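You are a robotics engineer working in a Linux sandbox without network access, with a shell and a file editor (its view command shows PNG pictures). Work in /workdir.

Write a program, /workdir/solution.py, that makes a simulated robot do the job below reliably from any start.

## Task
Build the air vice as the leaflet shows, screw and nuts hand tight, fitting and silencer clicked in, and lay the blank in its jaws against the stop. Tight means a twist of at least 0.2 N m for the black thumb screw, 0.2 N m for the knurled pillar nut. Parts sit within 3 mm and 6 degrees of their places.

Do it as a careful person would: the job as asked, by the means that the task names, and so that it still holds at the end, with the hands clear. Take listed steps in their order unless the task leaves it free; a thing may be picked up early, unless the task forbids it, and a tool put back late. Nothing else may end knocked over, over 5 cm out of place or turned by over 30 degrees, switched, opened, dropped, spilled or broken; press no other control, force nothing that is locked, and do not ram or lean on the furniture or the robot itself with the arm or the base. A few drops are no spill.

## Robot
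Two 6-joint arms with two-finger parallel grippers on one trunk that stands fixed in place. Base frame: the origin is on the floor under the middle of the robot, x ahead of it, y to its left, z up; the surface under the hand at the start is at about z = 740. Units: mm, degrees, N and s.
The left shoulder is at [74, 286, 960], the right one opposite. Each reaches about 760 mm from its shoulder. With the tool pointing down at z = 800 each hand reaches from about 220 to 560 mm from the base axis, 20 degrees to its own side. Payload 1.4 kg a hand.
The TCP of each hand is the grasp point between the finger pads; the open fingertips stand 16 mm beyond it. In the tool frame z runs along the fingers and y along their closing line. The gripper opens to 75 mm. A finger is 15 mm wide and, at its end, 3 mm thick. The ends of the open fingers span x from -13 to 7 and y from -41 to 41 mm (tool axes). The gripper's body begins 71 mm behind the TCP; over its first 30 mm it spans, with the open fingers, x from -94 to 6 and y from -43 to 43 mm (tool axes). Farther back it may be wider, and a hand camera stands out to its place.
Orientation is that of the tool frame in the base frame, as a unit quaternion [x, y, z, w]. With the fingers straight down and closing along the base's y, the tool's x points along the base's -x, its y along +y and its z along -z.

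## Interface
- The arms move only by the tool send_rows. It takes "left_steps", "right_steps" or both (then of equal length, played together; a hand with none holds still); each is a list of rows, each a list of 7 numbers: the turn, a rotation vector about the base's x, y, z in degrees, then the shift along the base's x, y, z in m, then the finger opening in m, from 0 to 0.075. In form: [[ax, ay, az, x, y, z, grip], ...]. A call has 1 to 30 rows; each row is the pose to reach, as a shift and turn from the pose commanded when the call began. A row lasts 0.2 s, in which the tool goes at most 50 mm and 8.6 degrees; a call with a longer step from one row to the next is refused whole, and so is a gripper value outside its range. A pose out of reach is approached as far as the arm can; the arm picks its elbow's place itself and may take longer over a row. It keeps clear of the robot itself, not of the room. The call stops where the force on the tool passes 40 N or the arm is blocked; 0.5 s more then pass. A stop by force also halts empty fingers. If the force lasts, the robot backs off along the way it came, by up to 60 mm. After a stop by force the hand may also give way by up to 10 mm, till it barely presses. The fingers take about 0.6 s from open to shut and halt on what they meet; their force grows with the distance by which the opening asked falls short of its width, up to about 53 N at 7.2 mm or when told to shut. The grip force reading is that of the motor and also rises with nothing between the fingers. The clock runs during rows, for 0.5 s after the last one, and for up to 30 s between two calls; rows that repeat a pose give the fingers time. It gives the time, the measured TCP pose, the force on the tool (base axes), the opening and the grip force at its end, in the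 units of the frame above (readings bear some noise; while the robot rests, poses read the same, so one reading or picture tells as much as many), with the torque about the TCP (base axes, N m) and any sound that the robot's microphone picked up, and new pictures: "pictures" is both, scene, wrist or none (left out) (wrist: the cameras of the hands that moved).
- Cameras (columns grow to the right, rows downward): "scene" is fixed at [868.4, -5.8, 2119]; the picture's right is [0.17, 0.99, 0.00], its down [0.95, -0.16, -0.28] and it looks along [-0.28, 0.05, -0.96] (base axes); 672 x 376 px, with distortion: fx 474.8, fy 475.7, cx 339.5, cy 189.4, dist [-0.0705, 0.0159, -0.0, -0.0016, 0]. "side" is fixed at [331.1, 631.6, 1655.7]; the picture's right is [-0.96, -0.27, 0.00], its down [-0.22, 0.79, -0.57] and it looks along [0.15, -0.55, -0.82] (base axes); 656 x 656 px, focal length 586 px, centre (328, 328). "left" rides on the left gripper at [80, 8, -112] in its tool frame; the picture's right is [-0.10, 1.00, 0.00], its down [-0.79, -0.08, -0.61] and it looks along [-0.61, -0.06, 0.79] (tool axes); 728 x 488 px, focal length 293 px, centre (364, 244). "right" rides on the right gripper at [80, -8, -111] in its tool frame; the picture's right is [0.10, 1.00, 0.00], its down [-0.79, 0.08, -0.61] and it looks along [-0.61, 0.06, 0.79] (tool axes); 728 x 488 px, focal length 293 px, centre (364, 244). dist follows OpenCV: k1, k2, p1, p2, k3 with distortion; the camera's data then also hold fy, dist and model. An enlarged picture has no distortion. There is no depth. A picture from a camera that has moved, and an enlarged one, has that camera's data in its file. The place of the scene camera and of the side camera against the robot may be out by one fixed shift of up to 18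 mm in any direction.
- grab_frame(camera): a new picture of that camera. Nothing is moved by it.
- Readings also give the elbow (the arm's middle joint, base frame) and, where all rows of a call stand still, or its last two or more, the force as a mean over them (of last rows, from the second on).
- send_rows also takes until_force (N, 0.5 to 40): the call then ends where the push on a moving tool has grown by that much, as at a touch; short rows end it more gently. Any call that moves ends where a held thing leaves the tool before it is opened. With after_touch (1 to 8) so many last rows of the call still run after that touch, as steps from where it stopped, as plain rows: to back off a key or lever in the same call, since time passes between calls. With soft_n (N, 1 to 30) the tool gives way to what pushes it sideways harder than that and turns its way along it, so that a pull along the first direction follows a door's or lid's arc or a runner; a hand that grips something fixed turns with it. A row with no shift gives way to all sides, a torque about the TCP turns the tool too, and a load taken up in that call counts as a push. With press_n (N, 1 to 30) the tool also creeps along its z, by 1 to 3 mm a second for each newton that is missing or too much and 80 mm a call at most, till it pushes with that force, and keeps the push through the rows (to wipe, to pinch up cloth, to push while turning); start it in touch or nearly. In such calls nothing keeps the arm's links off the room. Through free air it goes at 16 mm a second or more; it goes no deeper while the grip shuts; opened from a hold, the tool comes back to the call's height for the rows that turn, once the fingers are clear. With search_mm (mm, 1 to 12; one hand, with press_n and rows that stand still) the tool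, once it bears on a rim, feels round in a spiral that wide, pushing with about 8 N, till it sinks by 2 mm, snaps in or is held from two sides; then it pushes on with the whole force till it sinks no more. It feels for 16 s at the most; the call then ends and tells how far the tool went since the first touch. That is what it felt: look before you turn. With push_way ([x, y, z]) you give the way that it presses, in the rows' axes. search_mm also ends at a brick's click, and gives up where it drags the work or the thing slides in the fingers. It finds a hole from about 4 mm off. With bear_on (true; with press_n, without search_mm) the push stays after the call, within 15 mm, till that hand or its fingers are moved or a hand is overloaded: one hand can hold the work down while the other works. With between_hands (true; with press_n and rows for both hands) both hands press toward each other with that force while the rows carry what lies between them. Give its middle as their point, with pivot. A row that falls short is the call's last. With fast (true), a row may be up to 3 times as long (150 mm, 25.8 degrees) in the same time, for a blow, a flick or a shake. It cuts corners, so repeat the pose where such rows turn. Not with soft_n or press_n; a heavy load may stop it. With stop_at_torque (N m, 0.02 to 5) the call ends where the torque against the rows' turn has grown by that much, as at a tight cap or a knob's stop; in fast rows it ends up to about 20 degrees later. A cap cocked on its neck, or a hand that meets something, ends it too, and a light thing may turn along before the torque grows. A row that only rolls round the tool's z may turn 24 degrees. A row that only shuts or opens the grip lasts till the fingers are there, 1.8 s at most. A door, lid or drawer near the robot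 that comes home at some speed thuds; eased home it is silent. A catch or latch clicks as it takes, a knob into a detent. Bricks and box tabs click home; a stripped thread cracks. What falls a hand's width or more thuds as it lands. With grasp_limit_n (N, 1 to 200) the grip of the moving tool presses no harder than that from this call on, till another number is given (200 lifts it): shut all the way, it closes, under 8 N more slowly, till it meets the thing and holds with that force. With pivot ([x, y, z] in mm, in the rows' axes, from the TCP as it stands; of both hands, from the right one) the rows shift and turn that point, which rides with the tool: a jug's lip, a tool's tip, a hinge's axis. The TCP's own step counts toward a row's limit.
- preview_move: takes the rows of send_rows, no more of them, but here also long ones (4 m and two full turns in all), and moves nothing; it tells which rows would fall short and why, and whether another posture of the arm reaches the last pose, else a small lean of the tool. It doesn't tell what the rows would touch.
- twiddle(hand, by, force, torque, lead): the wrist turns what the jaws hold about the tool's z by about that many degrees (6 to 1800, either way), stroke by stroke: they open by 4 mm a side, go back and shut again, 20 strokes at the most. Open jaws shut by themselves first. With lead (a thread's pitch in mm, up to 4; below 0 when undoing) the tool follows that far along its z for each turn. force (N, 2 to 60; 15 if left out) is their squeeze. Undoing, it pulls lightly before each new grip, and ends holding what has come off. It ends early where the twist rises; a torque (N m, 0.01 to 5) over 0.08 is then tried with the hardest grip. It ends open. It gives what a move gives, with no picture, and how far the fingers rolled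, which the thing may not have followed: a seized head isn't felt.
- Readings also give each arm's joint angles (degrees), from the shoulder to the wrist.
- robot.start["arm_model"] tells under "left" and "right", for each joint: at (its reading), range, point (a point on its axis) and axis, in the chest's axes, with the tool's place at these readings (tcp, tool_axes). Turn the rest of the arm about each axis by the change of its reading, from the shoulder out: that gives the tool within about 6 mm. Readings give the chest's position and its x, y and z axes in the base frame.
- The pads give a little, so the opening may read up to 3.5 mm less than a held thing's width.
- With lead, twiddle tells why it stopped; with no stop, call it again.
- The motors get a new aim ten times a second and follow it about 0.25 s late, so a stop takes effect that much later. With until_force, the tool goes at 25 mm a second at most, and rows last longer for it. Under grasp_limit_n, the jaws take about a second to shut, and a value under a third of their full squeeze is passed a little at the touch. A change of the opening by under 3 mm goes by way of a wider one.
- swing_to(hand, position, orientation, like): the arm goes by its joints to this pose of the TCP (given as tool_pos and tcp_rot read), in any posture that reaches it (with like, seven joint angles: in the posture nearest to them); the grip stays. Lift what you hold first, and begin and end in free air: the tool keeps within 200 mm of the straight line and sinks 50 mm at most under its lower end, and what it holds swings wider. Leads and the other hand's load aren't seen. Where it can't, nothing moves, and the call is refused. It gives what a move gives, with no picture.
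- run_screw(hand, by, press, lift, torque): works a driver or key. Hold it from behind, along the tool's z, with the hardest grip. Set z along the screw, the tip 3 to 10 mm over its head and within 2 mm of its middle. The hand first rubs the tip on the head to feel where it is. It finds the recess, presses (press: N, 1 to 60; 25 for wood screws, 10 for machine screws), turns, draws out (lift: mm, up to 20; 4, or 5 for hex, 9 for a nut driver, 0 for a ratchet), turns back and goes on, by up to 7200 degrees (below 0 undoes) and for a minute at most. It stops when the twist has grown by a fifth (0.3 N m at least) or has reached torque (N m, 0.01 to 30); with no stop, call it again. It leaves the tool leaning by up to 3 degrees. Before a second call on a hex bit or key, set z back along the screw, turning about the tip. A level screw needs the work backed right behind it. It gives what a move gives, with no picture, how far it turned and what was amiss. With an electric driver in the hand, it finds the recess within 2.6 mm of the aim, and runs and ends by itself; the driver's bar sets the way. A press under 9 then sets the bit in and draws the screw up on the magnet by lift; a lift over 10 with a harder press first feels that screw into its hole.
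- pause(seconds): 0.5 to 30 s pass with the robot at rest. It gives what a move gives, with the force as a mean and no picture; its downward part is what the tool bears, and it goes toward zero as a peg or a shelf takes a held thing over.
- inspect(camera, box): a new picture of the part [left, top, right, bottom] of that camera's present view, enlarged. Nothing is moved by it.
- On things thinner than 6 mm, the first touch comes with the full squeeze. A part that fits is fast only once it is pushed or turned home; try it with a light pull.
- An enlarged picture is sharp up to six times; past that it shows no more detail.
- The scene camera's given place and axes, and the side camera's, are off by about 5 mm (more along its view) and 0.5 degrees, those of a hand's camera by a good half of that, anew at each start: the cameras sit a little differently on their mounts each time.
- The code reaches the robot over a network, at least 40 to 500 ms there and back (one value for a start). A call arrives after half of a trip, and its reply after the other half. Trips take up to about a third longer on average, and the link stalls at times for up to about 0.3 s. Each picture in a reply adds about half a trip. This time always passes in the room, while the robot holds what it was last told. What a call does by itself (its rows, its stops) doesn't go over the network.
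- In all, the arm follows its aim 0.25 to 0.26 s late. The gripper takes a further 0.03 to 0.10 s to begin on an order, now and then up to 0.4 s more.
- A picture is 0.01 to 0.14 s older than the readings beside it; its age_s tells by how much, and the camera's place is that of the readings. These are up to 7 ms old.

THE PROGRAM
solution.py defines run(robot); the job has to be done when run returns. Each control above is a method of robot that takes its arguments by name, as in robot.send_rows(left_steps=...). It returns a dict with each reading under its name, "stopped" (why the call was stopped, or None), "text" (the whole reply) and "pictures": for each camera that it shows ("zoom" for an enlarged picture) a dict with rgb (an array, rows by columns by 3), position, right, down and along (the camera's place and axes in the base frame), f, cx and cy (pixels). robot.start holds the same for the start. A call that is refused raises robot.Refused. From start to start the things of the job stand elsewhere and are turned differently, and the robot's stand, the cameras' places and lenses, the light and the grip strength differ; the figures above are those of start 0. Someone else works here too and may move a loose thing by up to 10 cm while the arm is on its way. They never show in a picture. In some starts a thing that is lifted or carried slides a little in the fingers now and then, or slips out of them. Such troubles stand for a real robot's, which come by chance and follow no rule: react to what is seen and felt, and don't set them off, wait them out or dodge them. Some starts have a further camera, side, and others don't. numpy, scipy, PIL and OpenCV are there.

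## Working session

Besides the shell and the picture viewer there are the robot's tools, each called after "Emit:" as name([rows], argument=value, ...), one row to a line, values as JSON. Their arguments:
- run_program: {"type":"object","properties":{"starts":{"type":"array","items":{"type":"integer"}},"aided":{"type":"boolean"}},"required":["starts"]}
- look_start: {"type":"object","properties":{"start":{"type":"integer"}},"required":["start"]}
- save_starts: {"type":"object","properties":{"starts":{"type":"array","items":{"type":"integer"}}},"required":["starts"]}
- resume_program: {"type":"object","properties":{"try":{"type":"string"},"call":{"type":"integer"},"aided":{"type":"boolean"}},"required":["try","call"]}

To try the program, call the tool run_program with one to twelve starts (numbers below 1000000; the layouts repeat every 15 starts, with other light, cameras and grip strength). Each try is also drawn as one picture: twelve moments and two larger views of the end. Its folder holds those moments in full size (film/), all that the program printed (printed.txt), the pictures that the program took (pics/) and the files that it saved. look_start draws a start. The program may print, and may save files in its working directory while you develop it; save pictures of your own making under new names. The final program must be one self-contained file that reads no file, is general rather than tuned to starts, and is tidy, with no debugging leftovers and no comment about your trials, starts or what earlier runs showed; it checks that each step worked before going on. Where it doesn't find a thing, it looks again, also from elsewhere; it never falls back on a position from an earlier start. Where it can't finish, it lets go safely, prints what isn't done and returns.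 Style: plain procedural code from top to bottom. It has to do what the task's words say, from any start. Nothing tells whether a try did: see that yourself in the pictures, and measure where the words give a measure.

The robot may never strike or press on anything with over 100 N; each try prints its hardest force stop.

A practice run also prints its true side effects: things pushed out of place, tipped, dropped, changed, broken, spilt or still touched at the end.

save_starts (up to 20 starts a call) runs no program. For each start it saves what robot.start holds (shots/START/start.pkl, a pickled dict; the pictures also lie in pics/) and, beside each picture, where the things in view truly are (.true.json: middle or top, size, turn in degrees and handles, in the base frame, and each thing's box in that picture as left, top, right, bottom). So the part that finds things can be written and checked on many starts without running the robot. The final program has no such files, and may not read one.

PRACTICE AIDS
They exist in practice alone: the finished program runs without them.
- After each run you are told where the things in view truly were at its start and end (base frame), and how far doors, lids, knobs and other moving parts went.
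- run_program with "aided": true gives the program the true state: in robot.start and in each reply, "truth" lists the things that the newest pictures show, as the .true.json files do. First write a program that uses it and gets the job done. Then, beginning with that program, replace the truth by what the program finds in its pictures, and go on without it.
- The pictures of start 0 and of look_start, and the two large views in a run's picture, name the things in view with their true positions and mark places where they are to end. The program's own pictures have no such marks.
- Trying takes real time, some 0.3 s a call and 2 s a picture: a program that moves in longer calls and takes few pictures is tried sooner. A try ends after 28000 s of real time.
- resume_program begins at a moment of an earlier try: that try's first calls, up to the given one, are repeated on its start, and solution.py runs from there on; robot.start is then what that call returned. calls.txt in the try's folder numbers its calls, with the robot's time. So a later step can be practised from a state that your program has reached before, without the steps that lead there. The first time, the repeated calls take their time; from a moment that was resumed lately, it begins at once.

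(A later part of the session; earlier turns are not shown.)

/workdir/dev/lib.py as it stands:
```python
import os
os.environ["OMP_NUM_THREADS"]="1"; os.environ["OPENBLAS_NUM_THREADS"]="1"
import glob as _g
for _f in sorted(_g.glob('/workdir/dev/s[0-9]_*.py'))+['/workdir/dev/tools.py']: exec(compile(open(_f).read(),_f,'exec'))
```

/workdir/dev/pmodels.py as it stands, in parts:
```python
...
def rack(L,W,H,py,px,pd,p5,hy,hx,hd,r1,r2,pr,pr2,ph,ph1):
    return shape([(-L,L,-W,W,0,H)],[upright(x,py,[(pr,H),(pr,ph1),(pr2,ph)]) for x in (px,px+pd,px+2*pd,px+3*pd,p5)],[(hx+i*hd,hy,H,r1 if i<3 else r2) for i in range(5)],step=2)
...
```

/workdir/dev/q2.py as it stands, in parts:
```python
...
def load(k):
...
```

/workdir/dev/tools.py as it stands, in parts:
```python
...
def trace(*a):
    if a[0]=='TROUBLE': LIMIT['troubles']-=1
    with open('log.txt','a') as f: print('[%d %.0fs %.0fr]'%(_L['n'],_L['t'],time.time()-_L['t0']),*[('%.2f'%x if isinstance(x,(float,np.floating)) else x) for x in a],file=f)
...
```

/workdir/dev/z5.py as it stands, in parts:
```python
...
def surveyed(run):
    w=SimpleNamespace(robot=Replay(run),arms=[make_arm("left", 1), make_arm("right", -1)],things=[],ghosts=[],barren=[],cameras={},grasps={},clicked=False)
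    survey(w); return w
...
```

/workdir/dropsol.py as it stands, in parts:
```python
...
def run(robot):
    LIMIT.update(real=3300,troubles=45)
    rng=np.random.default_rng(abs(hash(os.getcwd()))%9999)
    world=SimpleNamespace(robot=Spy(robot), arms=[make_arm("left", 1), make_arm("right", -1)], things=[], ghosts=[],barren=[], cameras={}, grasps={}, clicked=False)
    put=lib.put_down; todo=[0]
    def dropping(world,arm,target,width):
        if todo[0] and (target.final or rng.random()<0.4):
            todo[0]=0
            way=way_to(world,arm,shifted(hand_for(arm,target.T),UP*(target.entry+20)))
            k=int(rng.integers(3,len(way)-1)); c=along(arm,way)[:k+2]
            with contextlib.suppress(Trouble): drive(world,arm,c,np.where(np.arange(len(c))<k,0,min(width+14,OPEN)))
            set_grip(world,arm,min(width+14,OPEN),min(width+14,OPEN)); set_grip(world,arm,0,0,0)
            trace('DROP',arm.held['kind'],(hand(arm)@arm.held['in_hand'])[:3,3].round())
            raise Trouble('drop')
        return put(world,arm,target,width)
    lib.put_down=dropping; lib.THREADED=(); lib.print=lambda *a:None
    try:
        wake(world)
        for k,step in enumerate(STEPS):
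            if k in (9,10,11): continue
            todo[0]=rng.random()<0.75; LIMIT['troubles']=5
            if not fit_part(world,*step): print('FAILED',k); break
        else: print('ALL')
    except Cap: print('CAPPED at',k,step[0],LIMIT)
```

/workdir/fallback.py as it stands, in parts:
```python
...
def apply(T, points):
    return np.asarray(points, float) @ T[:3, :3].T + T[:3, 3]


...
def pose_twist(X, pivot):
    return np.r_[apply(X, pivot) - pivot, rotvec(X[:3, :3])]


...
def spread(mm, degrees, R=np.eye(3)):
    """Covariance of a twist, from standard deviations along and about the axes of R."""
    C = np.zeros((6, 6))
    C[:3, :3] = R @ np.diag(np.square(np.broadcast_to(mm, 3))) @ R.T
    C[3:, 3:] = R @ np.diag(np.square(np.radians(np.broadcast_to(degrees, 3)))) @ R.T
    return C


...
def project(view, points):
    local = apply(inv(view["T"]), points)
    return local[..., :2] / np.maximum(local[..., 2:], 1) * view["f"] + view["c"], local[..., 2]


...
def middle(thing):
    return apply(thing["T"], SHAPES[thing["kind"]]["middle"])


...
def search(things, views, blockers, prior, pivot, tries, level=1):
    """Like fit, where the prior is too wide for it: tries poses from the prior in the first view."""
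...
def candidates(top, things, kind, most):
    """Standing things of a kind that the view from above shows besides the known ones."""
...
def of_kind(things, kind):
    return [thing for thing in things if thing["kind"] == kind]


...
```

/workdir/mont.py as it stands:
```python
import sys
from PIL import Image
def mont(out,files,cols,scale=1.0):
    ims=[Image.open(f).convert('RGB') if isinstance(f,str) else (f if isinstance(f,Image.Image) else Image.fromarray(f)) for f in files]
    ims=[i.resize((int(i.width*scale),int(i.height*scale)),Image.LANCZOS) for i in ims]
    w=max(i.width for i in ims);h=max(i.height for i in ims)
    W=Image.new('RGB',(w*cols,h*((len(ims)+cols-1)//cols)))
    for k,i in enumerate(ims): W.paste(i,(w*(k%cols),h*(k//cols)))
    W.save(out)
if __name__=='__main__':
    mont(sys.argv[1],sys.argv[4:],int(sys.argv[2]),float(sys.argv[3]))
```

Emit:
run_program(starts=[122,117,167,227,111,113,115,116])

```text
start 122: the program crashed; ended at 34 s after 15 calls; force stops 0; side effects: none; picture: runs/060_start122/film.png
truly, at the start (base frame, mm): short dowel pin middle [583.0, -138.0, 755.0], turned 79.0 degrees; short dowel pin middle [401.0, -551.0, 755.0], turned 47.0 degrees; fixed jaw middle [260.0, -12.0, 756.0], turned 8.0 degrees; sliding jaw middle [256.0, 146.0, 756.0], turned 86.0 degrees; keeper strip middle [300.0, 241.0, 745.0], turned 149.0 degrees; stepped soft jaw middle [342.0, 168.0, 760.0], turned -51.0 degrees; keeper strip middle [489.0, 72.0, 745.0], turned -6.0 degrees; stepped soft jaw middle [403.0, 270.0, 760.0], turned 177.0 degrees; air cylinder middle [435.0, -310.0, 761.0], turned -85.0 degrees; rod guard middle [547.0, -370.0, 758.0], turned -25.0 degrees; orange tipped stop pin middle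 [257.0, -383.0, 777.0], turned -90.0 degrees; trial blank middle [566.0, -456.0, 750.0], turned -83.0 degrees; black thumb screw middle [290.0, -616.0, 773.0], turned 104.0 degrees; knurled pillar nut middle [299.0, -297.0, 774.0], turned 4.0 degrees; knurled pillar nut middle [313.0, -347.0, 774.0], turned -90.0 degrees; knurled pillar nut middle [300.0, -424.0, 774.0], turned 101.0 degrees
truly, at the end (base frame, mm): short dowel pin middle [583.0, -138.0, 755.0], turned 79.0 degrees; short dowel pin middle [401.0, -551.0, 755.0], turned 47.0 degrees; fixed jaw middle [260.0, -12.0, 756.0], turned 8.0 degrees; sliding jaw middle [256.0, 146.0, 756.0], turned 86.0 degrees; keeper strip middle [300.0, 241.0, 745.0], turned 149.0 degrees; stepped soft jaw middle [342.0, 168.0, 760.0], turned -51.0 degrees; keeper strip middle [489.0, 72.0, 745.0], turned -6.0 degrees; stepped soft jaw middle [403.0, 270.0, 760.0], turned 177.0 degrees; air cylinder middle [435.0, -310.0, 761.0], turned -85.0 degrees; rod guard middle [547.0, -370.0, 758.0], turned -25.0 degrees; orange tipped stop pin middle [257.0, -383.0, 777.0], turned -90.0 degrees; trial blank middle [566.0, -456.0, 750.0], turned -83.0 degrees; black thumb screw middle [290.0, -616.0, 773.0], turned 104.0 degrees; knurled pillar nut middle [299.0, -297.0, 774.0], turned 4.0 degrees; knurled pillar nut middle [313.0, -347.0, 774.0], turned -90.0 degrees; knurled pillar nut middle [300.0, -424.0, 774.0], turned 101.0 degrees
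Traceback (most recent call last):
  File "solution.py", line 22, in run
    wake(world)
    ~~~~^^^^^^^
  File "/workdir/dev/s7_look.py", line 350, in wake
    calibrate(world, right)
    ~~~~~~~~~^^^^^^^^^^^^^^
  File "/workdir/dev/s7_look.py", line 149, in calibrate
    travel(world, arm, choices.pop(np.argmax(gains / np.power(near, 2)) if seen else np.argmin(near))[0])
    ~~~~~~^^^^^^^^^^^^^^^^^^^^^^^^^^^^^^^^^^^^^^^^^^^^^^^^^^^^^^^^^^^^^^^^^^^^^^^^^^^^^^^^^^^^^^^^^^^^^^^
  File "/workdir/dev/s6_move.py", line 250, in travel
    alight(world, arm, goal, way_to(world, arm, shifted(goal, UP * 10), grip), grip)
    ~~~~~~^^^^^^^^^^^^^^^^^^^^^^^^^^^^^^^^^^^^^^^^^^^^^^^^^^^^^^^^^^^^^^^^^^^^^^^^^^
  File "/workdir/dev/s6_move.py", line 210, in alight
    trace("alight", (pose_twist(hand(arm) @ inv(goal), apply(goal, PAD)) * DEG).round(1), "J3 %d" % aim[2], free)
    ~~~~~^^^^^^^^^^^^^^^^^^^^^^^^^^^^^^^^^^^^^^^^^^^^^^^^^^^^^^^^^^^^^^^^^^^^^^^^^^^^^^^^^^^^^^^^^^^^^^^^^^^^^^^^
  File "/workdir/dev/tools.py", line 64, in trace
    with open('log.txt','a') as f: print('[%d %.0fs %.0fr]'%(_L['n'],_L['t'],time.time()-_L['t0']),*[('%.2f'%x if isinstance(x,(float,np.floating)) else x) for x in a],file=f)
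                                   ~~~~~^^^^^^^^^^^^^^^^^^^^^^^^^^^^^^^^^^^^^^^^^^^^^^^^^^^^^^^^^^^^^^^^^^^^^^^^^^^^^^^^^^^^^^^^^^^^^^^^^^^^^^^^^^^^^^^^^^^^^^^^^^^^^^^^^^^^^^^
TypeError: run.<locals>.<lambda>() got an unexpected keyword argument 'file'

start 117: the program crashed; ended at 35 s after 14 calls; force stops 0; side effects: none; picture: runs/060_start117/film.png
truly, at the start (base frame, mm): short dowel pin middle [400.0, 61.0, 755.0], turned 158.0 degrees; short dowel pin middle [488.0, 35.0, 755.0], turned -15.0 degrees; fixed jaw middle [467.0, 218.0, 756.0], turned 143.0 degrees; sliding jaw middle [564.0, 458.0, 756.0], turned -68.0 degrees; keeper strip middle [432.0, 430.0, 745.0], turned -67.0 degrees; stepped soft jaw middle [541.0, 317.0, 760.0], turned -1.0 degrees; keeper strip middle [746.0, 103.0, 745.0], turned -14.0 degrees; stepped soft jaw middle [688.0, 296.0, 760.0], turned -150.0 degrees; air cylinder middle [638.0, -175.0, 761.0], turned -77.0 degrees; rod guard middle [753.0, -144.0, 758.0], turned 176.0 degrees; orange tipped stop pin middle [457.0, -183.0, 777.0], turned -90.0 degrees; trial blank middle [620.0, -344.0, 750.0], turned -146.0 degrees; black thumb screw middle [508.0, -393.0, 773.0], turned 143.0 degrees; knurled pillar nut middle [490.0, -36.0, 758.0], turned 152.0 degrees; knurled pillar nut middle [513.0, -147.0, 774.0], turned -90.0 degrees; knurled pillar nut middle [492.0, -193.0, 774.0], turned -171.0 degrees
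truly, at the end (base frame, mm): short dowel pin middle [400.0, 61.0, 755.0], turned 158.0 degrees; short dowel pin middle [488.0, 35.0, 755.0], turned -15.0 degrees; fixed jaw middle [467.0, 218.0, 756.0], turned 143.0 degrees; sliding jaw middle [564.0, 458.0, 756.0], turned -68.0 degrees; keeper strip middle [432.0, 430.0, 745.0], turned -67.0 degrees; stepped soft jaw middle [541.0, 317.0, 760.0], turned -1.0 degrees; keeper strip middle [746.0, 103.0, 745.0], turned -14.0 degrees; stepped soft jaw middle [688.0, 296.0, 760.0], turned -150.0 degrees; air cylinder middle [638.0, -175.0, 761.0], turned -77.0 degrees; rod guard middle [753.0, -144.0, 758.0], turned 176.0 degrees; orange tipped stop pin middle [457.0, -183.0, 777.0], turned -90.0 degrees; trial blank middle [620.0, -344.0, 750.0], turned -146.0 degrees; black thumb screw middle [508.0, -393.0, 773.0], turned 143.0 degrees; knurled pillar nut middle [490.0, -36.0, 758.0], turned 152.0 degrees; knurled pillar nut middle [513.0, -147.0, 774.0], turned -90.0 degrees; knurled pillar nut middle [492.0, -193.0, 774.0], turned -171.0 degrees
Traceback (most recent call last):
  File "solution.py", line 22, in run
    wake(world)
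    ~~~~^^^^^^^
  File "/workdir/dev/s7_look.py", line 350, in wake
    calibrate(world, right)
    ~~~~~~~~~^^^^^^^^^^^^^^
  File "/workdir/dev/s7_look.py", line 149, in calibrate
    travel(world, arm, choices.pop(np.argmax(gains / np.power(near, 2)) if seen else np.argmin(near))[0])
    ~~~~~~^^^^^^^^^^^^^^^^^^^^^^^^^^^^^^^^^^^^^^^^^^^^^^^^^^^^^^^^^^^^^^^^^^^^^^^^^^^^^^^^^^^^^^^^^^^^^^^
  File "/workdir/dev/s6_move.py", line 250, in travel
    alight(world, arm, goal, way_to(world, arm, shifted(goal, UP * 10), grip), grip)
    ~~~~~~^^^^^^^^^^^^^^^^^^^^^^^^^^^^^^^^^^^^^^^^^^^^^^^^^^^^^^^^^^^^^^^^^^^^^^^^^^
  File "/workdir/dev/s6_move.py", line 210, in alight
    trace("alight", (pose_twist(hand(arm) @ inv(goal), apply(goal, PAD)) * DEG).round(1), "J3 %d" % aim[2], free)
    ~~~~~^^^^^^^^^^^^^^^^^^^^^^^^^^^^^^^^^^^^^^^^^^^^^^^^^^^^^^^^^^^^^^^^^^^^^^^^^^^^^^^^^^^^^^^^^^^^^^^^^^^^^^^^
  File "/workdir/dev/tools.py", line 64, in trace
    with open('log.txt','a') as f: print('[%d %.0fs %.0fr]'%(_L['n'],_L['t'],time.time()-_L['t0']),*[('%.2f'%x if isinstance(x,(float,np.floating)) else x) for x in a],file=f)
                                   ~~~~~^^^^^^^^^^^^^^^^^^^^^^^^^^^^^^^^^^^^^^^^^^^^^^^^^^^^^^^^^^^^^^^^^^^^^^^^^^^^^^^^^^^^^^^^^^^^^^^^^^^^^^^^^^^^^^^^^^^^^^^^^^^^^^^^^^^^^^^
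TypeError: run.<locals>.<lambda>() got an unexpected keyword argument 'file'

start 167: the program crashed; ended at 32 s after 13 calls; force stops 0; side effects: none; picture: runs/060_start167/film.png
truly, at the start (base frame, mm): short dowel pin middle [583.0, -138.0, 755.0], turned 79.0 degrees; short dowel pin middle [401.0, -551.0, 755.0], turned 47.0 degrees; fixed jaw middle [260.0, -12.0, 756.0], turned 8.0 degrees; sliding jaw middle [256.0, 146.0, 756.0], turned 86.0 degrees; keeper strip middle [300.0, 241.0, 745.0], turned 149.0 degrees; stepped soft jaw middle [342.0, 168.0, 760.0], turned -51.0 degrees; keeper strip middle [489.0, 72.0, 745.0], turned -6.0 degrees; stepped soft jaw middle [403.0, 270.0, 760.0], turned 177.0 degrees; air cylinder middle [435.0, -310.0, 761.0], turned -85.0 degrees; rod guard middle [547.0, -370.0, 758.0], turned -25.0 degrees; orange tipped stop pin middle [257.0, -383.0, 777.0], turned -90.0 degrees; trial blank middle [566.0, -456.0, 750.0], turned -83.0 degrees; black thumb screw middle [290.0, -616.0, 773.0], turned 104.0 degrees; knurled pillar nut middle [299.0, -297.0, 774.0], turned 4.0 degrees; knurled pillar nut middle [313.0, -347.0, 774.0], turned -90.0 degrees; knurled pillar nut middle [300.0, -424.0, 774.0], turned 101.0 degrees
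truly, at the end (base frame, mm): short dowel pin middle [583.0, -138.0, 755.0], turned 79.0 degrees; short dowel pin middle [401.0, -551.0, 755.0], turned 47.0 degrees; fixed jaw middle [260.0, -12.0, 756.0], turned 8.0 degrees; sliding jaw middle [256.0, 146.0, 756.0], turned 86.0 degrees; keeper strip middle [300.0, 241.0, 745.0], turned 149.0 degrees; stepped soft jaw middle [342.0, 168.0, 760.0], turned -51.0 degrees; keeper strip middle [489.0, 72.0, 745.0], turned -6.0 degrees; stepped soft jaw middle [403.0, 270.0, 760.0], turned 177.0 degrees; air cylinder middle [435.0, -310.0, 761.0], turned -85.0 degrees; rod guard middle [547.0, -370.0, 758.0], turned -25.0 degrees; orange tipped stop pin middle [257.0, -383.0, 777.0], turned -90.0 degrees; trial blank middle [566.0, -456.0, 750.0], turned -83.0 degrees; black thumb screw middle [290.0, -616.0, 773.0], turned 104.0 degrees; knurled pillar nut middle [299.0, -297.0, 774.0], turned 4.0 degrees; knurled pillar nut middle [313.0, -347.0, 774.0], turned -90.0 degrees; knurled pillar nut middle [300.0, -424.0, 774.0], turned 101.0 degrees
Traceback (most recent call last):
  File "solution.py", line 22, in run
    wake(world)
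    ~~~~^^^^^^^
  File "/workdir/dev/s7_look.py", line 350, in wake
    calibrate(world, right)
    ~~~~~~~~~^^^^^^^^^^^^^^
  File "/workdir/dev/s7_look.py", line 149, in calibrate
    travel(world, arm, choices.pop(np.argmax(gains / np.power(near, 2)) if seen else np.argmin(near))[0])
    ~~~~~~^^^^^^^^^^^^^^^^^^^^^^^^^^^^^^^^^^^^^^^^^^^^^^^^^^^^^^^^^^^^^^^^^^^^^^^^^^^^^^^^^^^^^^^^^^^^^^^
  File "/workdir/dev/s6_move.py", line 250, in travel
    alight(world, arm, goal, way_to(world, arm, shifted(goal, UP * 10), grip), grip)
    ~~~~~~^^^^^^^^^^^^^^^^^^^^^^^^^^^^^^^^^^^^^^^^^^^^^^^^^^^^^^^^^^^^^^^^^^^^^^^^^^
  File "/workdir/dev/s6_move.py", line 210, in alight
    trace("alight", (pose_twist(hand(arm) @ inv(goal), apply(goal, PAD)) * DEG).round(1), "J3 %d" % aim[2], free)
    ~~~~~^^^^^^^^^^^^^^^^^^^^^^^^^^^^^^^^^^^^^^^^^^^^^^^^^^^^^^^^^^^^^^^^^^^^^^^^^^^^^^^^^^^^^^^^^^^^^^^^^^^^^^^^
  File "/workdir/dev/tools.py", line 64, in trace
    with open('log.txt','a') as f: print('[%d %.0fs %.0fr]'%(_L['n'],_L['t'],time.time()-_L['t0']),*[('%.2f'%x if isinstance(x,(float,np.floating)) else x) for x in a],file=f)
                                   ~~~~~^^^^^^^^^^^^^^^^^^^^^^^^^^^^^^^^^^^^^^^^^^^^^^^^^^^^^^^^^^^^^^^^^^^^^^^^^^^^^^^^^^^^^^^^^^^^^^^^^^^^^^^^^^^^^^^^^^^^^^^^^^^^^^^^^^^^^^^
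TypeError: run.<locals>.<lambda>() got an unexpected keyword argument 'file'

start 227: the program crashed; ended at 29 s after 14 calls; force stops 0; side effects: none; picture: runs/060_start227/film.png
truly, at the start (base frame, mm): short dowel pin middle [583.0, -138.0, 755.0], turned 79.0 degrees; short dowel pin middle [401.0, -551.0, 755.0], turned 47.0 degrees; fixed jaw middle [260.0, -12.0, 756.0], turned 8.0 degrees; sliding jaw middle [256.0, 146.0, 756.0], turned 86.0 degrees; keeper strip middle [300.0, 241.0, 745.0], turned 149.0 degrees; stepped soft jaw middle [342.0, 168.0, 760.0], turned -51.0 degrees; keeper strip middle [489.0, 72.0, 745.0], turned -6.0 degrees; stepped soft jaw middle [403.0, 270.0, 760.0], turned 177.0 degrees; air cylinder middle [435.0, -310.0, 761.0], turned -85.0 degrees; rod guard middle [547.0, -370.0, 758.0], turned -25.0 degrees; orange tipped stop pin middle [257.0, -383.0, 777.0], turned -90.0 degrees; trial blank middle [566.0, -456.0, 750.0], turned -83.0 degrees; black thumb screw middle [290.0, -616.0, 773.0], turned 104.0 degrees; knurled pillar nut middle [299.0, -297.0, 774.0], turned 4.0 degrees; knurled pillar nut middle [313.0, -347.0, 774.0], turned -90.0 degrees; knurled pillar nut middle [300.0, -424.0, 774.0], turned 101.0 degrees
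truly, at the end (base frame, mm): short dowel pin middle [583.0, -138.0, 755.0], turned 79.0 degrees; short dowel pin middle [401.0, -551.0, 755.0], turned 47.0 degrees; fixed jaw middle [260.0, -12.0, 756.0], turned 8.0 degrees; sliding jaw middle [256.0, 146.0, 756.0], turned 86.0 degrees; keeper strip middle [300.0, 241.0, 745.0], turned 149.0 degrees; stepped soft jaw middle [342.0, 168.0, 760.0], turned -51.0 degrees; keeper strip middle [489.0, 72.0, 745.0], turned -6.0 degrees; stepped soft jaw middle [403.0, 270.0, 760.0], turned 177.0 degrees; air cylinder middle [435.0, -310.0, 761.0], turned -85.0 degrees; rod guard middle [547.0, -370.0, 758.0], turned -25.0 degrees; orange tipped stop pin middle [257.0, -383.0, 777.0], turned -90.0 degrees; trial blank middle [566.0, -456.0, 750.0], turned -83.0 degrees; black thumb screw middle [290.0, -616.0, 773.0], turned 104.0 degrees; knurled pillar nut middle [299.0, -297.0, 774.0], turned 4.0 degrees; knurled pillar nut middle [313.0, -347.0, 774.0], turned -90.0 degrees; knurled pillar nut middle [300.0, -424.0, 774.0], turned 101.0 degrees
Traceback (most recent call last):
  File "solution.py", line 22, in run
    wake(world)
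    ~~~~^^^^^^^
  File "/workdir/dev/s7_look.py", line 350, in wake
    calibrate(world, right)
    ~~~~~~~~~^^^^^^^^^^^^^^
  File "/workdir/dev/s7_look.py", line 149, in calibrate
    travel(world, arm, choices.pop(np.argmax(gains / np.power(near, 2)) if seen else np.argmin(near))[0])
    ~~~~~~^^^^^^^^^^^^^^^^^^^^^^^^^^^^^^^^^^^^^^^^^^^^^^^^^^^^^^^^^^^^^^^^^^^^^^^^^^^^^^^^^^^^^^^^^^^^^^^
  File "/workdir/dev/s6_move.py", line 250, in travel
    alight(world, arm, goal, way_to(world, arm, shifted(goal, UP * 10), grip), grip)
    ~~~~~~^^^^^^^^^^^^^^^^^^^^^^^^^^^^^^^^^^^^^^^^^^^^^^^^^^^^^^^^^^^^^^^^^^^^^^^^^^
  File "/workdir/dev/s6_move.py", line 210, in alight
    trace("alight", (pose_twist(hand(arm) @ inv(goal), apply(goal, PAD)) * DEG).round(1), "J3 %d" % aim[2], free)
    ~~~~~^^^^^^^^^^^^^^^^^^^^^^^^^^^^^^^^^^^^^^^^^^^^^^^^^^^^^^^^^^^^^^^^^^^^^^^^^^^^^^^^^^^^^^^^^^^^^^^^^^^^^^^^
  File "/workdir/dev/tools.py", line 64, in trace
    with open('log.txt','a') as f: print('[%d %.0fs %.0fr]'%(_L['n'],_L['t'],time.time()-_L['t0']),*[('%.2f'%x if isinstance(x,(float,np.floating)) else x) for x in a],file=f)
                                   ~~~~~^^^^^^^^^^^^^^^^^^^^^^^^^^^^^^^^^^^^^^^^^^^^^^^^^^^^^^^^^^^^^^^^^^^^^^^^^^^^^^^^^^^^^^^^^^^^^^^^^^^^^^^^^^^^^^^^^^^^^^^^^^^^^^^^^^^^^^^
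TypeError: run.<locals>.<lambda>() got an unexpected keyword argument 'file'

start 111: the program crashed; ended at 36 s after 19 calls; force stops 0; side effects: none; picture: runs/060_start111/film.png
truly, at the start (base frame, mm): short dowel pin middle [693.0, -14.0, 755.0], turned 126.0 degrees; short dowel pin middle [559.0, -388.0, 755.0], turned 71.0 degrees; fixed jaw middle [460.0, 374.0, 756.0], turned 179.0 degrees; sliding jaw middle [393.0, 405.0, 756.0], turned 159.0 degrees; keeper strip middle [661.0, 347.0, 745.0], turned -167.0 degrees; stepped soft jaw middle [587.0, 414.0, 760.0], turned 8.0 degrees; keeper strip middle [388.0, 215.0, 745.0], turned 13.0 degrees; stepped soft jaw middle [478.0, 475.0, 760.0], turned -43.0 degrees; air cylinder middle [582.0, -100.0, 761.0], turned -88.0 degrees; rod guard middle [496.0, -344.0, 758.0], turned 64.0 degrees; orange tipped stop pin middle [407.0, -133.0, 777.0], turned -90.0 degrees; trial blank middle [782.0, -186.0, 750.0], turned -99.0 degrees; black thumb screw middle [564.0, -272.0, 773.0], turned 61.0 degrees; knurled pillar nut middle [463.0, -43.0, 774.0], turned -90.0 degrees; knurled pillar nut middle [463.0, -97.0, 774.0], turned -90.0 degrees; knurled pillar nut middle [463.0, -151.0, 774.0], turned -90.0 degrees
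truly, at the end (base frame, mm): short dowel pin middle [693.0, -14.0, 755.0], turned 126.0 degrees; short dowel pin middle [559.0, -388.0, 755.0], turned 71.0 degrees; fixed jaw middle [460.0, 374.0, 756.0], turned 179.0 degrees; sliding jaw middle [393.0, 405.0, 756.0], turned 159.0 degrees; keeper strip middle [661.0, 347.0, 745.0], turned -167.0 degrees; stepped soft jaw middle [587.0, 414.0, 760.0], turned 8.0 degrees; keeper strip middle [388.0, 215.0, 745.0], turned 13.0 degrees; stepped soft jaw middle [478.0, 475.0, 760.0], turned -43.0 degrees; air cylinder middle [582.0, -100.0, 761.0], turned -88.0 degrees; rod guard middle [496.0, -344.0, 758.0], turned 64.0 degrees; orange tipped stop pin middle [407.0, -133.0, 777.0], turned -90.0 degrees; trial blank middle [782.0, -186.0, 750.0], turned -99.0 degrees; black thumb screw middle [564.0, -272.0, 773.0], turned 61.0 degrees; knurled pillar nut middle [463.0, -43.0, 774.0], turned -90.0 degrees; knurled pillar nut middle [463.0, -97.0, 774.0], turned -90.0 degrees; knurled pillar nut middle [463.0, -151.0, 774.0], turned -90.0 degrees
Traceback (most recent call last):
  File "solution.py", line 22, in run
    wake(world)
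    ~~~~^^^^^^^
  File "/workdir/dev/s7_look.py", line 350, in wake
    calibrate(world, right)
    ~~~~~~~~~^^^^^^^^^^^^^^
  File "/workdir/dev/s7_look.py", line 149, in calibrate
    travel(world, arm, choices.pop(np.argmax(gains / np.power(near, 2)) if seen else np.argmin(near))[0])
    ~~~~~~^^^^^^^^^^^^^^^^^^^^^^^^^^^^^^^^^^^^^^^^^^^^^^^^^^^^^^^^^^^^^^^^^^^^^^^^^^^^^^^^^^^^^^^^^^^^^^^
  File "/workdir/dev/s6_move.py", line 250, in travel
    alight(world, arm, goal, way_to(world, arm, shifted(goal, UP * 10), grip), grip)
    ~~~~~~^^^^^^^^^^^^^^^^^^^^^^^^^^^^^^^^^^^^^^^^^^^^^^^^^^^^^^^^^^^^^^^^^^^^^^^^^^
  File "/workdir/dev/s6_move.py", line 210, in alight
    trace("alight", (pose_twist(hand(arm) @ inv(goal), apply(goal, PAD)) * DEG).round(1), "J3 %d" % aim[2], free)
    ~~~~~^^^^^^^^^^^^^^^^^^^^^^^^^^^^^^^^^^^^^^^^^^^^^^^^^^^^^^^^^^^^^^^^^^^^^^^^^^^^^^^^^^^^^^^^^^^^^^^^^^^^^^^^
  File "/workdir/dev/tools.py", line 64, in trace
    with open('log.txt','a') as f: print('[%d %.0fs %.0fr]'%(_L['n'],_L['t'],time.time()-_L['t0']),*[('%.2f'%x if isinstance(x,(float,np.floating)) else x) for x in a],file=f)
                                   ~~~~~^^^^^^^^^^^^^^^^^^^^^^^^^^^^^^^^^^^^^^^^^^^^^^^^^^^^^^^^^^^^^^^^^^^^^^^^^^^^^^^^^^^^^^^^^^^^^^^^^^^^^^^^^^^^^^^^^^^^^^^^^^^^^^^^^^^^^^^
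TypeError: run.<locals>.<lambda>() got an unexpected keyword argument 'file'

start 113: the program crashed; ended at 31 s after 12 calls; force stops 0; side effects: none; picture: runs/060_start113/film.png
truly, at the start (base frame, mm): short dowel pin middle [425.0, 197.0, 755.0], turned 72.0 degrees; short dowel pin middle [385.0, 93.0, 755.0], turned 159.0 degrees; fixed jaw middle [492.0, 394.0, 756.0], turned 151.0 degrees; sliding jaw middle [394.0, 434.0, 756.0], turned 47.0 degrees; keeper strip middle [652.0, 467.0, 745.0], turned -65.0 degrees; stepped soft jaw middle [574.0, 365.0, 760.0], turned 164.0 degrees; keeper strip middle [723.0, 120.0, 745.0], turned -11.0 degrees; stepped soft jaw middle [532.0, 522.0, 760.0], turned 162.0 degrees; air cylinder middle [621.0, -79.0, 761.0], turned -24.0 degrees; rod guard middle [625.0, -233.0, 758.0], turned -46.0 degrees; orange tipped stop pin middle [407.0, -133.0, 777.0], turned -90.0 degrees; trial blank middle [749.0, -219.0, 750.0], turned 6.0 degrees; black thumb screw middle [510.0, -334.0, 773.0], turned -42.0 degrees; knurled pillar nut middle [467.0, -5.0, 767.0], turned -75.0 degrees; knurled pillar nut middle [472.0, -64.0, 774.0], turned 3.0 degrees; knurled pillar nut middle [455.0, -125.0, 774.0], turned 144.0 degrees
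truly, at the end (base frame, mm): short dowel pin middle [425.0, 197.0, 755.0], turned 72.0 degrees; short dowel pin middle [385.0, 93.0, 755.0], turned 159.0 degrees; fixed jaw middle [492.0, 394.0, 756.0], turned 151.0 degrees; sliding jaw middle [394.0, 434.0, 756.0], turned 47.0 degrees; keeper strip middle [652.0, 467.0, 745.0], turned -65.0 degrees; stepped soft jaw middle [574.0, 365.0, 760.0], turned 164.0 degrees; keeper strip middle [723.0, 120.0, 745.0], turned -11.0 degrees; stepped soft jaw middle [532.0, 522.0, 760.0], turned 162.0 degrees; air cylinder middle [621.0, -79.0, 761.0], turned -24.0 degrees; rod guard middle [625.0, -233.0, 758.0], turned -46.0 degrees; orange tipped stop pin middle [407.0, -133.0, 777.0], turned -90.0 degrees; trial blank middle [749.0, -219.0, 750.0], turned 6.0 degrees; black thumb screw middle [510.0, -334.0, 773.0], turned -42.0 degrees; knurled pillar nut middle [467.0, -5.0, 767.0], turned -75.0 degrees; knurled pillar nut middle [472.0, -64.0, 774.0], turned 3.0 degrees; knurled pillar nut middle [455.0, -125.0, 774.0], turned 144.0 degrees
Traceback (most recent call last):
  File "solution.py", line 22, in run
    wake(world)
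    ~~~~^^^^^^^
  File "/workdir/dev/s7_look.py", line 350, in wake
    calibrate(world, right)
    ~~~~~~~~~^^^^^^^^^^^^^^
  File "/workdir/dev/s7_look.py", line 149, in calibrate
    travel(world, arm, choices.pop(np.argmax(gains / np.power(near, 2)) if seen else np.argmin(near))[0])
    ~~~~~~^^^^^^^^^^^^^^^^^^^^^^^^^^^^^^^^^^^^^^^^^^^^^^^^^^^^^^^^^^^^^^^^^^^^^^^^^^^^^^^^^^^^^^^^^^^^^^^
  File "/workdir/dev/s6_move.py", line 250, in travel
    alight(world, arm, goal, way_to(world, arm, shifted(goal, UP * 10), grip), grip)
    ~~~~~~^^^^^^^^^^^^^^^^^^^^^^^^^^^^^^^^^^^^^^^^^^^^^^^^^^^^^^^^^^^^^^^^^^^^^^^^^^
  File "/workdir/dev/s6_move.py", line 210, in alight
    trace("alight", (pose_twist(hand(arm) @ inv(goal), apply(goal, PAD)) * DEG).round(1), "J3 %d" % aim[2], free)
    ~~~~~^^^^^^^^^^^^^^^^^^^^^^^^^^^^^^^^^^^^^^^^^^^^^^^^^^^^^^^^^^^^^^^^^^^^^^^^^^^^^^^^^^^^^^^^^^^^^^^^^^^^^^^^
  File "/workdir/dev/tools.py", line 64, in trace
    with open('log.txt','a') as f: print('[%d %.0fs %.0fr]'%(_L['n'],_L['t'],time.time()-_L['t0']),*[('%.2f'%x if isinstance(x,(float,np.floating)) else x) for x in a],file=f)
                                   ~~~~~^^^^^^^^^^^^^^^^^^^^^^^^^^^^^^^^^^^^^^^^^^^^^^^^^^^^^^^^^^^^^^^^^^^^^^^^^^^^^^^^^^^^^^^^^^^^^^^^^^^^^^^^^^^^^^^^^^^^^^^^^^^^^^^^^^^^^^^
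TypeError: run.<locals>.<lambda>() got an unexpected keyword argument 'file'

start 115: the program crashed; ended at 35 s after 16 calls; force stops 0; side effects: none; picture: runs/060_start115/film.png
truly, at the start (base frame, mm): short dowel pin middle [476.0, 305.0, 755.0], turned -50.0 degrees; short dowel pin middle [440.0, 74.0, 755.0], turned 77.0 degrees; fixed jaw middle [468.0, 396.0, 756.0], turned 178.0 degrees; sliding jaw middle [623.0, 538.0, 756.0], turned -13.0 degrees; keeper strip middle [452.0, 172.0, 745.0], turned -161.0 degrees; stepped soft jaw middle [665.0, 417.0, 760.0], turned -32.0 degrees; keeper strip middle [714.0, 277.0, 745.0], turned 63.0 degrees; stepped soft jaw middle [468.0, 537.0, 760.0], turned 169.0 degrees; air cylinder middle [718.0, -120.0, 761.0], turned 179.0 degrees; rod guard middle [619.0, -3.0, 758.0], turned -140.0 degrees; orange tipped stop pin middle [457.0, -83.0, 777.0], turned -90.0 degrees; trial blank middle [610.0, -105.0, 750.0], turned -75.0 degrees; black thumb screw middle [564.0, -320.0, 773.0], turned 170.0 degrees; knurled pillar nut middle [487.0, 75.0, 758.0], turned -172.0 degrees; knurled pillar nut middle [534.0, -50.0, 774.0], turned -134.0 degrees; knurled pillar nut middle [513.0, -101.0, 774.0], turned -90.0 degrees
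truly, at the end (base frame, mm): short dowel pin middle [476.0, 305.0, 755.0], turned -50.0 degrees; short dowel pin middle [440.0, 74.0, 755.0], turned 77.0 degrees; fixed jaw middle [468.0, 396.0, 756.0], turned 178.0 degrees; sliding jaw middle [623.0, 538.0, 756.0], turned -13.0 degrees; keeper strip middle [452.0, 172.0, 745.0], turned -161.0 degrees; stepped soft jaw middle [665.0, 417.0, 760.0], turned -32.0 degrees; keeper strip middle [714.0, 277.0, 745.0], turned 63.0 degrees; stepped soft jaw middle [468.0, 537.0, 760.0], turned 169.0 degrees; air cylinder middle [718.0, -120.0, 761.0], turned 179.0 degrees; rod guard middle [619.0, -3.0, 758.0], turned -140.0 degrees; orange tipped stop pin middle [457.0, -83.0, 777.0], turned -90.0 degrees; trial blank middle [610.0, -105.0, 750.0], turned -75.0 degrees; black thumb screw middle [564.0, -320.0, 773.0], turned 170.0 degrees; knurled pillar nut middle [487.0, 75.0, 758.0], turned -172.0 degrees; knurled pillar nut middle [534.0, -50.0, 774.0], turned -134.0 degrees; knurled pillar nut middle [513.0, -101.0, 774.0], turned -90.0 degrees
Traceback (most recent call last):
  File "solution.py", line 22, in run
    wake(world)
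    ~~~~^^^^^^^
  File "/workdir/dev/s7_look.py", line 350, in wake
    calibrate(world, right)
    ~~~~~~~~~^^^^^^^^^^^^^^
  File "/workdir/dev/s7_look.py", line 149, in calibrate
    travel(world, arm, choices.pop(np.argmax(gains / np.power(near, 2)) if seen else np.argmin(near))[0])
    ~~~~~~^^^^^^^^^^^^^^^^^^^^^^^^^^^^^^^^^^^^^^^^^^^^^^^^^^^^^^^^^^^^^^^^^^^^^^^^^^^^^^^^^^^^^^^^^^^^^^^
  File "/workdir/dev/s6_move.py", line 250, in travel
    alight(world, arm, goal, way_to(world, arm, shifted(goal, UP * 10), grip), grip)
    ~~~~~~^^^^^^^^^^^^^^^^^^^^^^^^^^^^^^^^^^^^^^^^^^^^^^^^^^^^^^^^^^^^^^^^^^^^^^^^^^
  File "/workdir/dev/s6_move.py", line 210, in alight
    trace("alight", (pose_twist(hand(arm) @ inv(goal), apply(goal, PAD)) * DEG).round(1), "J3 %d" % aim[2], free)
    ~~~~~^^^^^^^^^^^^^^^^^^^^^^^^^^^^^^^^^^^^^^^^^^^^^^^^^^^^^^^^^^^^^^^^^^^^^^^^^^^^^^^^^^^^^^^^^^^^^^^^^^^^^^^^
  File "/workdir/dev/tools.py", line 64, in trace
    with open('log.txt','a') as f: print('[%d %.0fs %.0fr]'%(_L['n'],_L['t'],time.time()-_L['t0']),*[('%.2f'%x if isinstance(x,(float,np.floating)) else x) for x in a],file=f)
                                   ~~~~~^^^^^^^^^^^^^^^^^^^^^^^^^^^^^^^^^^^^^^^^^^^^^^^^^^^^^^^^^^^^^^^^^^^^^^^^^^^^^^^^^^^^^^^^^^^^^^^^^^^^^^^^^^^^^^^^^^^^^^^^^^^^^^^^^^^^^^^
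TypeError: run.<locals>.<lambda>() got an unexpected keyword argument 'file'

start 116: the program crashed; ended at 31 s after 20 calls; force stops 0; side effects: none; picture: runs/060_start116/film.png
truly, at the start (base frame, mm): short dowel pin middle [512.0, -262.0, 755.0], turned 59.0 degrees; short dowel pin middle [460.0, -470.0, 755.0], turned -87.0 degrees; fixed jaw middle [251.0, 208.0, 756.0], turned -8.0 degrees; sliding jaw middle [343.0, 312.0, 756.0], turned -158.0 degrees; keeper strip middle [530.0, 247.0, 745.0], turned -27.0 degrees; stepped soft jaw middle [490.0, 115.0, 760.0], turned -44.0 degrees; keeper strip middle [526.0, 34.0, 745.0], turned -110.0 degrees; stepped soft jaw middle [313.0, 89.0, 760.0], turned 163.0 degrees; air cylinder middle [453.0, -377.0, 761.0], turned -89.0 degrees; rod guard middle [592.0, -399.0, 758.0], turned 178.0 degrees; orange tipped stop pin middle [257.0, -369.0, 777.0], turned -87.0 degrees; trial blank middle [537.0, -495.0, 750.0], turned -151.0 degrees; black thumb screw middle [369.0, -526.0, 773.0], turned -14.0 degrees; knurled pillar nut middle [267.0, -201.0, 758.0], turned 90.0 degrees; knurled pillar nut middle [310.0, -330.0, 774.0], turned -87.0 degrees; knurled pillar nut middle [314.0, -384.0, 774.0], turned -87.0 degrees
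truly, at the end (base frame, mm): short dowel pin middle [512.0, -262.0, 755.0], turned 59.0 degrees; short dowel pin middle [460.0, -470.0, 755.0], turned -87.0 degrees; fixed jaw middle [251.0, 208.0, 756.0], turned -8.0 degrees; sliding jaw middle [343.0, 312.0, 756.0], turned -158.0 degrees; keeper strip middle [530.0, 247.0, 745.0], turned -27.0 degrees; stepped soft jaw middle [490.0, 115.0, 760.0], turned -44.0 degrees; keeper strip middle [526.0, 34.0, 745.0], turned -110.0 degrees; stepped soft jaw middle [313.0, 89.0, 760.0], turned 163.0 degrees; air cylinder middle [453.0, -377.0, 761.0], turned -89.0 degrees; rod guard middle [592.0, -399.0, 758.0], turned 178.0 degrees; orange tipped stop pin middle [257.0, -369.0, 777.0], turned -87.0 degrees; trial blank middle [537.0, -495.0, 750.0], turned -151.0 degrees; black thumb screw middle [369.0, -526.0, 773.0], turned -14.0 degrees; knurled pillar nut middle [267.0, -201.0, 758.0], turned 90.0 degrees; knurled pillar nut middle [310.0, -330.0, 774.0], turned -87.0 degrees; knurled pillar nut middle [314.0, -384.0, 774.0], turned -87.0 degrees
Traceback (most recent call last):
  File "solution.py", line 22, in run
    wake(world)
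    ~~~~^^^^^^^
  File "/workdir/dev/s7_look.py", line 350, in wake
    calibrate(world, right)
    ~~~~~~~~~^^^^^^^^^^^^^^
  File "/workdir/dev/s7_look.py", line 149, in calibrate
    travel(world, arm, choices.pop(np.argmax(gains / np.power(near, 2)) if seen else np.argmin(near))[0])
    ~~~~~~^^^^^^^^^^^^^^^^^^^^^^^^^^^^^^^^^^^^^^^^^^^^^^^^^^^^^^^^^^^^^^^^^^^^^^^^^^^^^^^^^^^^^^^^^^^^^^^
  File "/workdir/dev/s6_move.py", line 250, in travel
    alight(world, arm, goal, way_to(world, arm, shifted(goal, UP * 10), grip), grip)
    ~~~~~~^^^^^^^^^^^^^^^^^^^^^^^^^^^^^^^^^^^^^^^^^^^^^^^^^^^^^^^^^^^^^^^^^^^^^^^^^^
  File "/workdir/dev/s6_move.py", line 210, in alight
    trace("alight", (pose_twist(hand(arm) @ inv(goal), apply(goal, PAD)) * DEG).round(1), "J3 %d" % aim[2], free)
    ~~~~~^^^^^^^^^^^^^^^^^^^^^^^^^^^^^^^^^^^^^^^^^^^^^^^^^^^^^^^^^^^^^^^^^^^^^^^^^^^^^^^^^^^^^^^^^^^^^^^^^^^^^^^^
  File "/workdir/dev/tools.py", line 64, in trace
    with open('log.txt','a') as f: print('[%d %.0fs %.0fr]'%(_L['n'],_L['t'],time.time()-_L['t0']),*[('%.2f'%x if isinstance(x,(float,np.floating)) else x) for x in a],file=f)
                                   ~~~~~^^^^^^^^^^^^^^^^^^^^^^^^^^^^^^^^^^^^^^^^^^^^^^^^^^^^^^^^^^^^^^^^^^^^^^^^^^^^^^^^^^^^^^^^^^^^^^^^^^^^^^^^^^^^^^^^^^^^^^^^^^^^^^^^^^^^^^^
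TypeError: run.<locals>.<lambda>() got an unexpected keyword argument 'file'
```

```bash
cd /workdir; python3 - <<'E'
s=open('dropsol.py').read()
s=s.replace("lib.print=lambda *a:None","lib.print=lambda *a,**k: print(*a,**k) if k else None")
s=s.replace("    except Cap: print('CAPPED at',k,step[0],LIMIT)\n","""    except Cap: print('CAPPED at',k,step[0],LIMIT)
    except Exception as e:
        import traceback; trace(traceback.format_exc()); print('CRASH',repr(e))
""")
open('dropsol.py','w').write(s)
E
cp dropsol.py solution.py; python3 mont.py v/m.png 2 0.36 runs/060_start{122,167,227,117}/o/*survey.jpg
```

```text
(no output)
```

View /workdir/v/m.png

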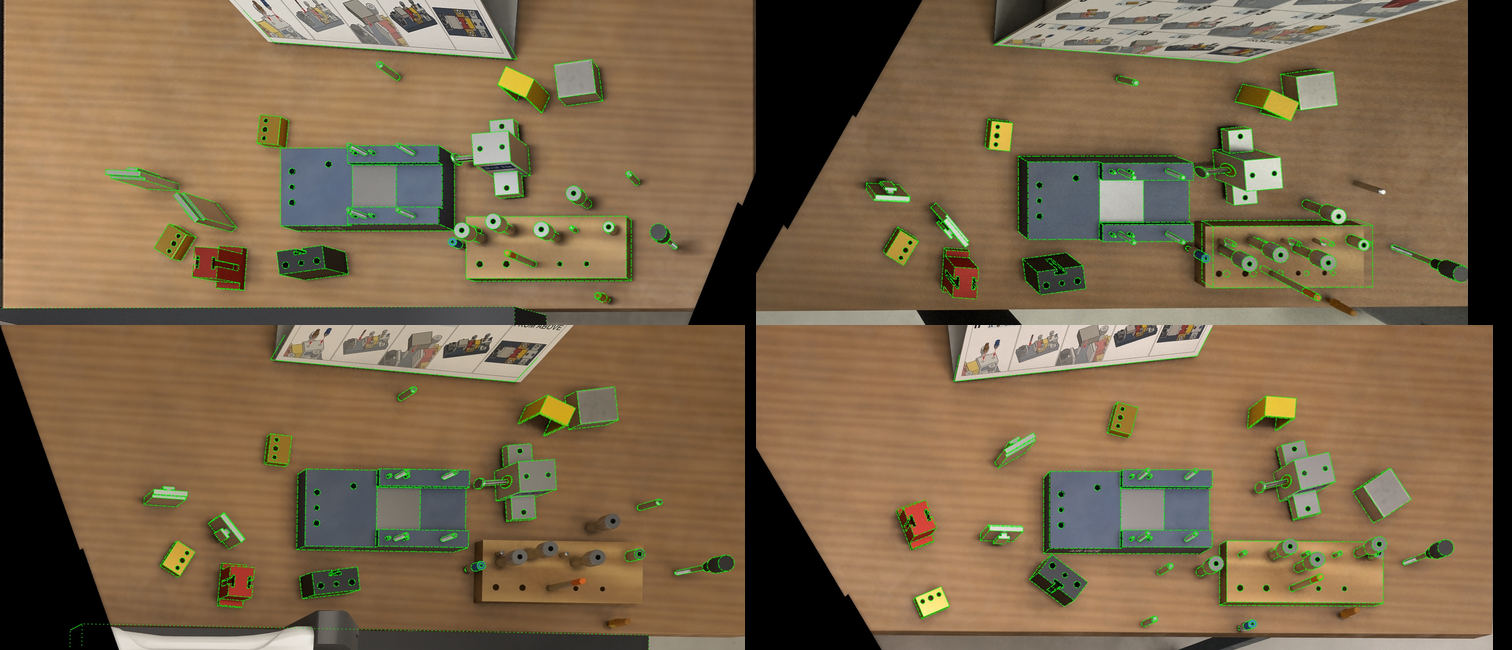

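```bash
cd /workdir/dev; mkdir -p /tmp/tops; cat > z6.py <<'E'
# cache the survey's view and base of each start
from z5 import *
import re
lib.trace=lib.trace_view=lambda *a:None
lib.find_parts=lambda *a:None
runs={}
for r in sorted(glob.glob('../runs/0[3-6]*_start*')):
    L=open(r+'/calls.txt').read().split('\n') if os.path.exists(r+'/calls.txt') else []
    if len(L)>11 and 'swing_to' in L[0] and 'grab_frame' in L[3] and os.path.exists(r+'/pics/003_scene.png'): runs[int(r.split('start')[1])]=os.path.basename(r)
for i,(k,r) in enumerate(sorted(runs.items())):
    if i%2!=int(sys.argv[1]): continue
    try: w=surveyed(r)
    except Exception as e: print(k,'ERR',e); continue
    w.robot=None; top=w.top; rack=of_kind(w.things,'rack'); s=''
    if rack:
        at=np.rint(project(top,apply(rack[0]['T'],np.array([(x,y,16) for x in range(-120,121,10) for y in (-45,-10,0,10)],float)))[0]/2).astype(int)
        s='%.2f %s'%(rack[0]['clear'],np.median(top['cache']['colours'][at[:,1],at[:,0]],0))
    top['cache']={}; pickle.dump(w,open(f'/tmp/tops/{k}.pkl','wb')); print(k,s,flush=True)
E
(OMP_NUM_THREADS=1 timeout 570 python3 z6.py 0 > /tmp/a.txt 2>&1 & OMP_NUM_THREADS=1 timeout 570 python3 z6.py 1 > /tmp/b.txt 2>&1; wait); cat /tmp/a.txt /tmp/b.txt | wc -l; cat /tmp/a.txt /tmp/b.txt | sort -k2 -n | awk 'NR<=14 || NR%10==0'
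```

```text
74
227 
167 0.67 [-0.02  0.05  0.13]
51 0.81 [-0.04 -0.02  0.18]
28 0.93 [-0.02  0.05  0.14]
20 0.95 [-0.02  0.09  0.19]
58 0.97 [-0.03  0.03  0.14]
33 1.00 [-0.02  0.06  0.17]
30 1.01 [-0.02  0.06  0.17]
116 1.02 [-0.02  0.05  0.18]
82 1.02 [-0.02  0.07  0.17]
112 1.03 [-0.02  0.05  0.16]
113 1.03 [-0.03  0.03  0.16]
117 1.04 [-0.02  0.06  0.18]
21 1.04 [-0.02  0.06  0.17]
45 1.06 [-0.02  0.02  0.18]
26 1.10 [-0.01  0.07  0.16]
109 1.13 [-0.02  0.05  0.15]
114 1.15 [-0.04  0.01  0.19]
120 1.18 [-0.06 -0.04  0.24]
43 1.22 [-0.05 -0.02  0.2 ]
```

```bash
cd /workdir/dev; python3 - <<'E'
from lib import *
import lib
for k in (227,167,51,28):
  w=pickle.load(open(f'/tmp/tops/{k}.pkl','rb')); top=w.top; th=[t for t in w.things if t['kind'] in('base','beam')]
  for name,tn in (('old',TINTS['rack']),('new',((-0.03,0.04,0.17),(0.08,0.14,0.2)))):
    old=TINTS['rack']; TINTS['rack']=tn; t0=time.time()
    c=candidates(top,th,'rack',3); TINTS['rack']=old
    b=max(c,key=lambda t:t['clear']); t1=time.time()-t0
    r=search([b],[top],th,spread((8,8,.3),(.3,.3,1.5)),middle(b),12)
    print(k,name,'%.1fs'%t1,[(tuple(middle(t)[:2].astype(int).tolist()),round(float(t['clear']),2)) for t in c[::1] if t['clear']>b['clear']-.12],'search',round(r['support'],2),pose_twist(r['X'],middle(b))[:2])
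E
```

```text
227 old 4.0s [((271, -443), 0.42), ((270, -444), 0.4)] search 0.61 [ 1.27 31.88]
227 new 12.1s [((272, -412), 1.06)] search 0.8 [-0.02  0.1 ]
167 old 5.4s [((284, -406), 0.65), ((284, -406), 0.67), ((284, -440), 0.58), ((284, -440), 0.6)] search 0.8 [-0.3  13.26]
167 new 12.2s [((284, -393), 1.08)] search 0.8 [-0.14 -0.29]
51 old 4.6s [((429, -169), 0.72), ((429, -169), 0.81), ((429, -148), 0.75), ((429, -150), 0.77)] search 0.83 [0.2  0.09]
51 new 13.4s [((429, -169), 0.75), ((429, -169), 0.84), ((429, -150), 0.77), ((429, -150), 0.79), ((429, -204), 0.73)] search 0.83 [0.2  0.09]
28 old 2.9s [((434, -164), 0.93)] search 0.85 [-0.    1.13]
28 new 11.7s [((434, -164), 1.02)] search 0.85 [-0.    1.13]
```

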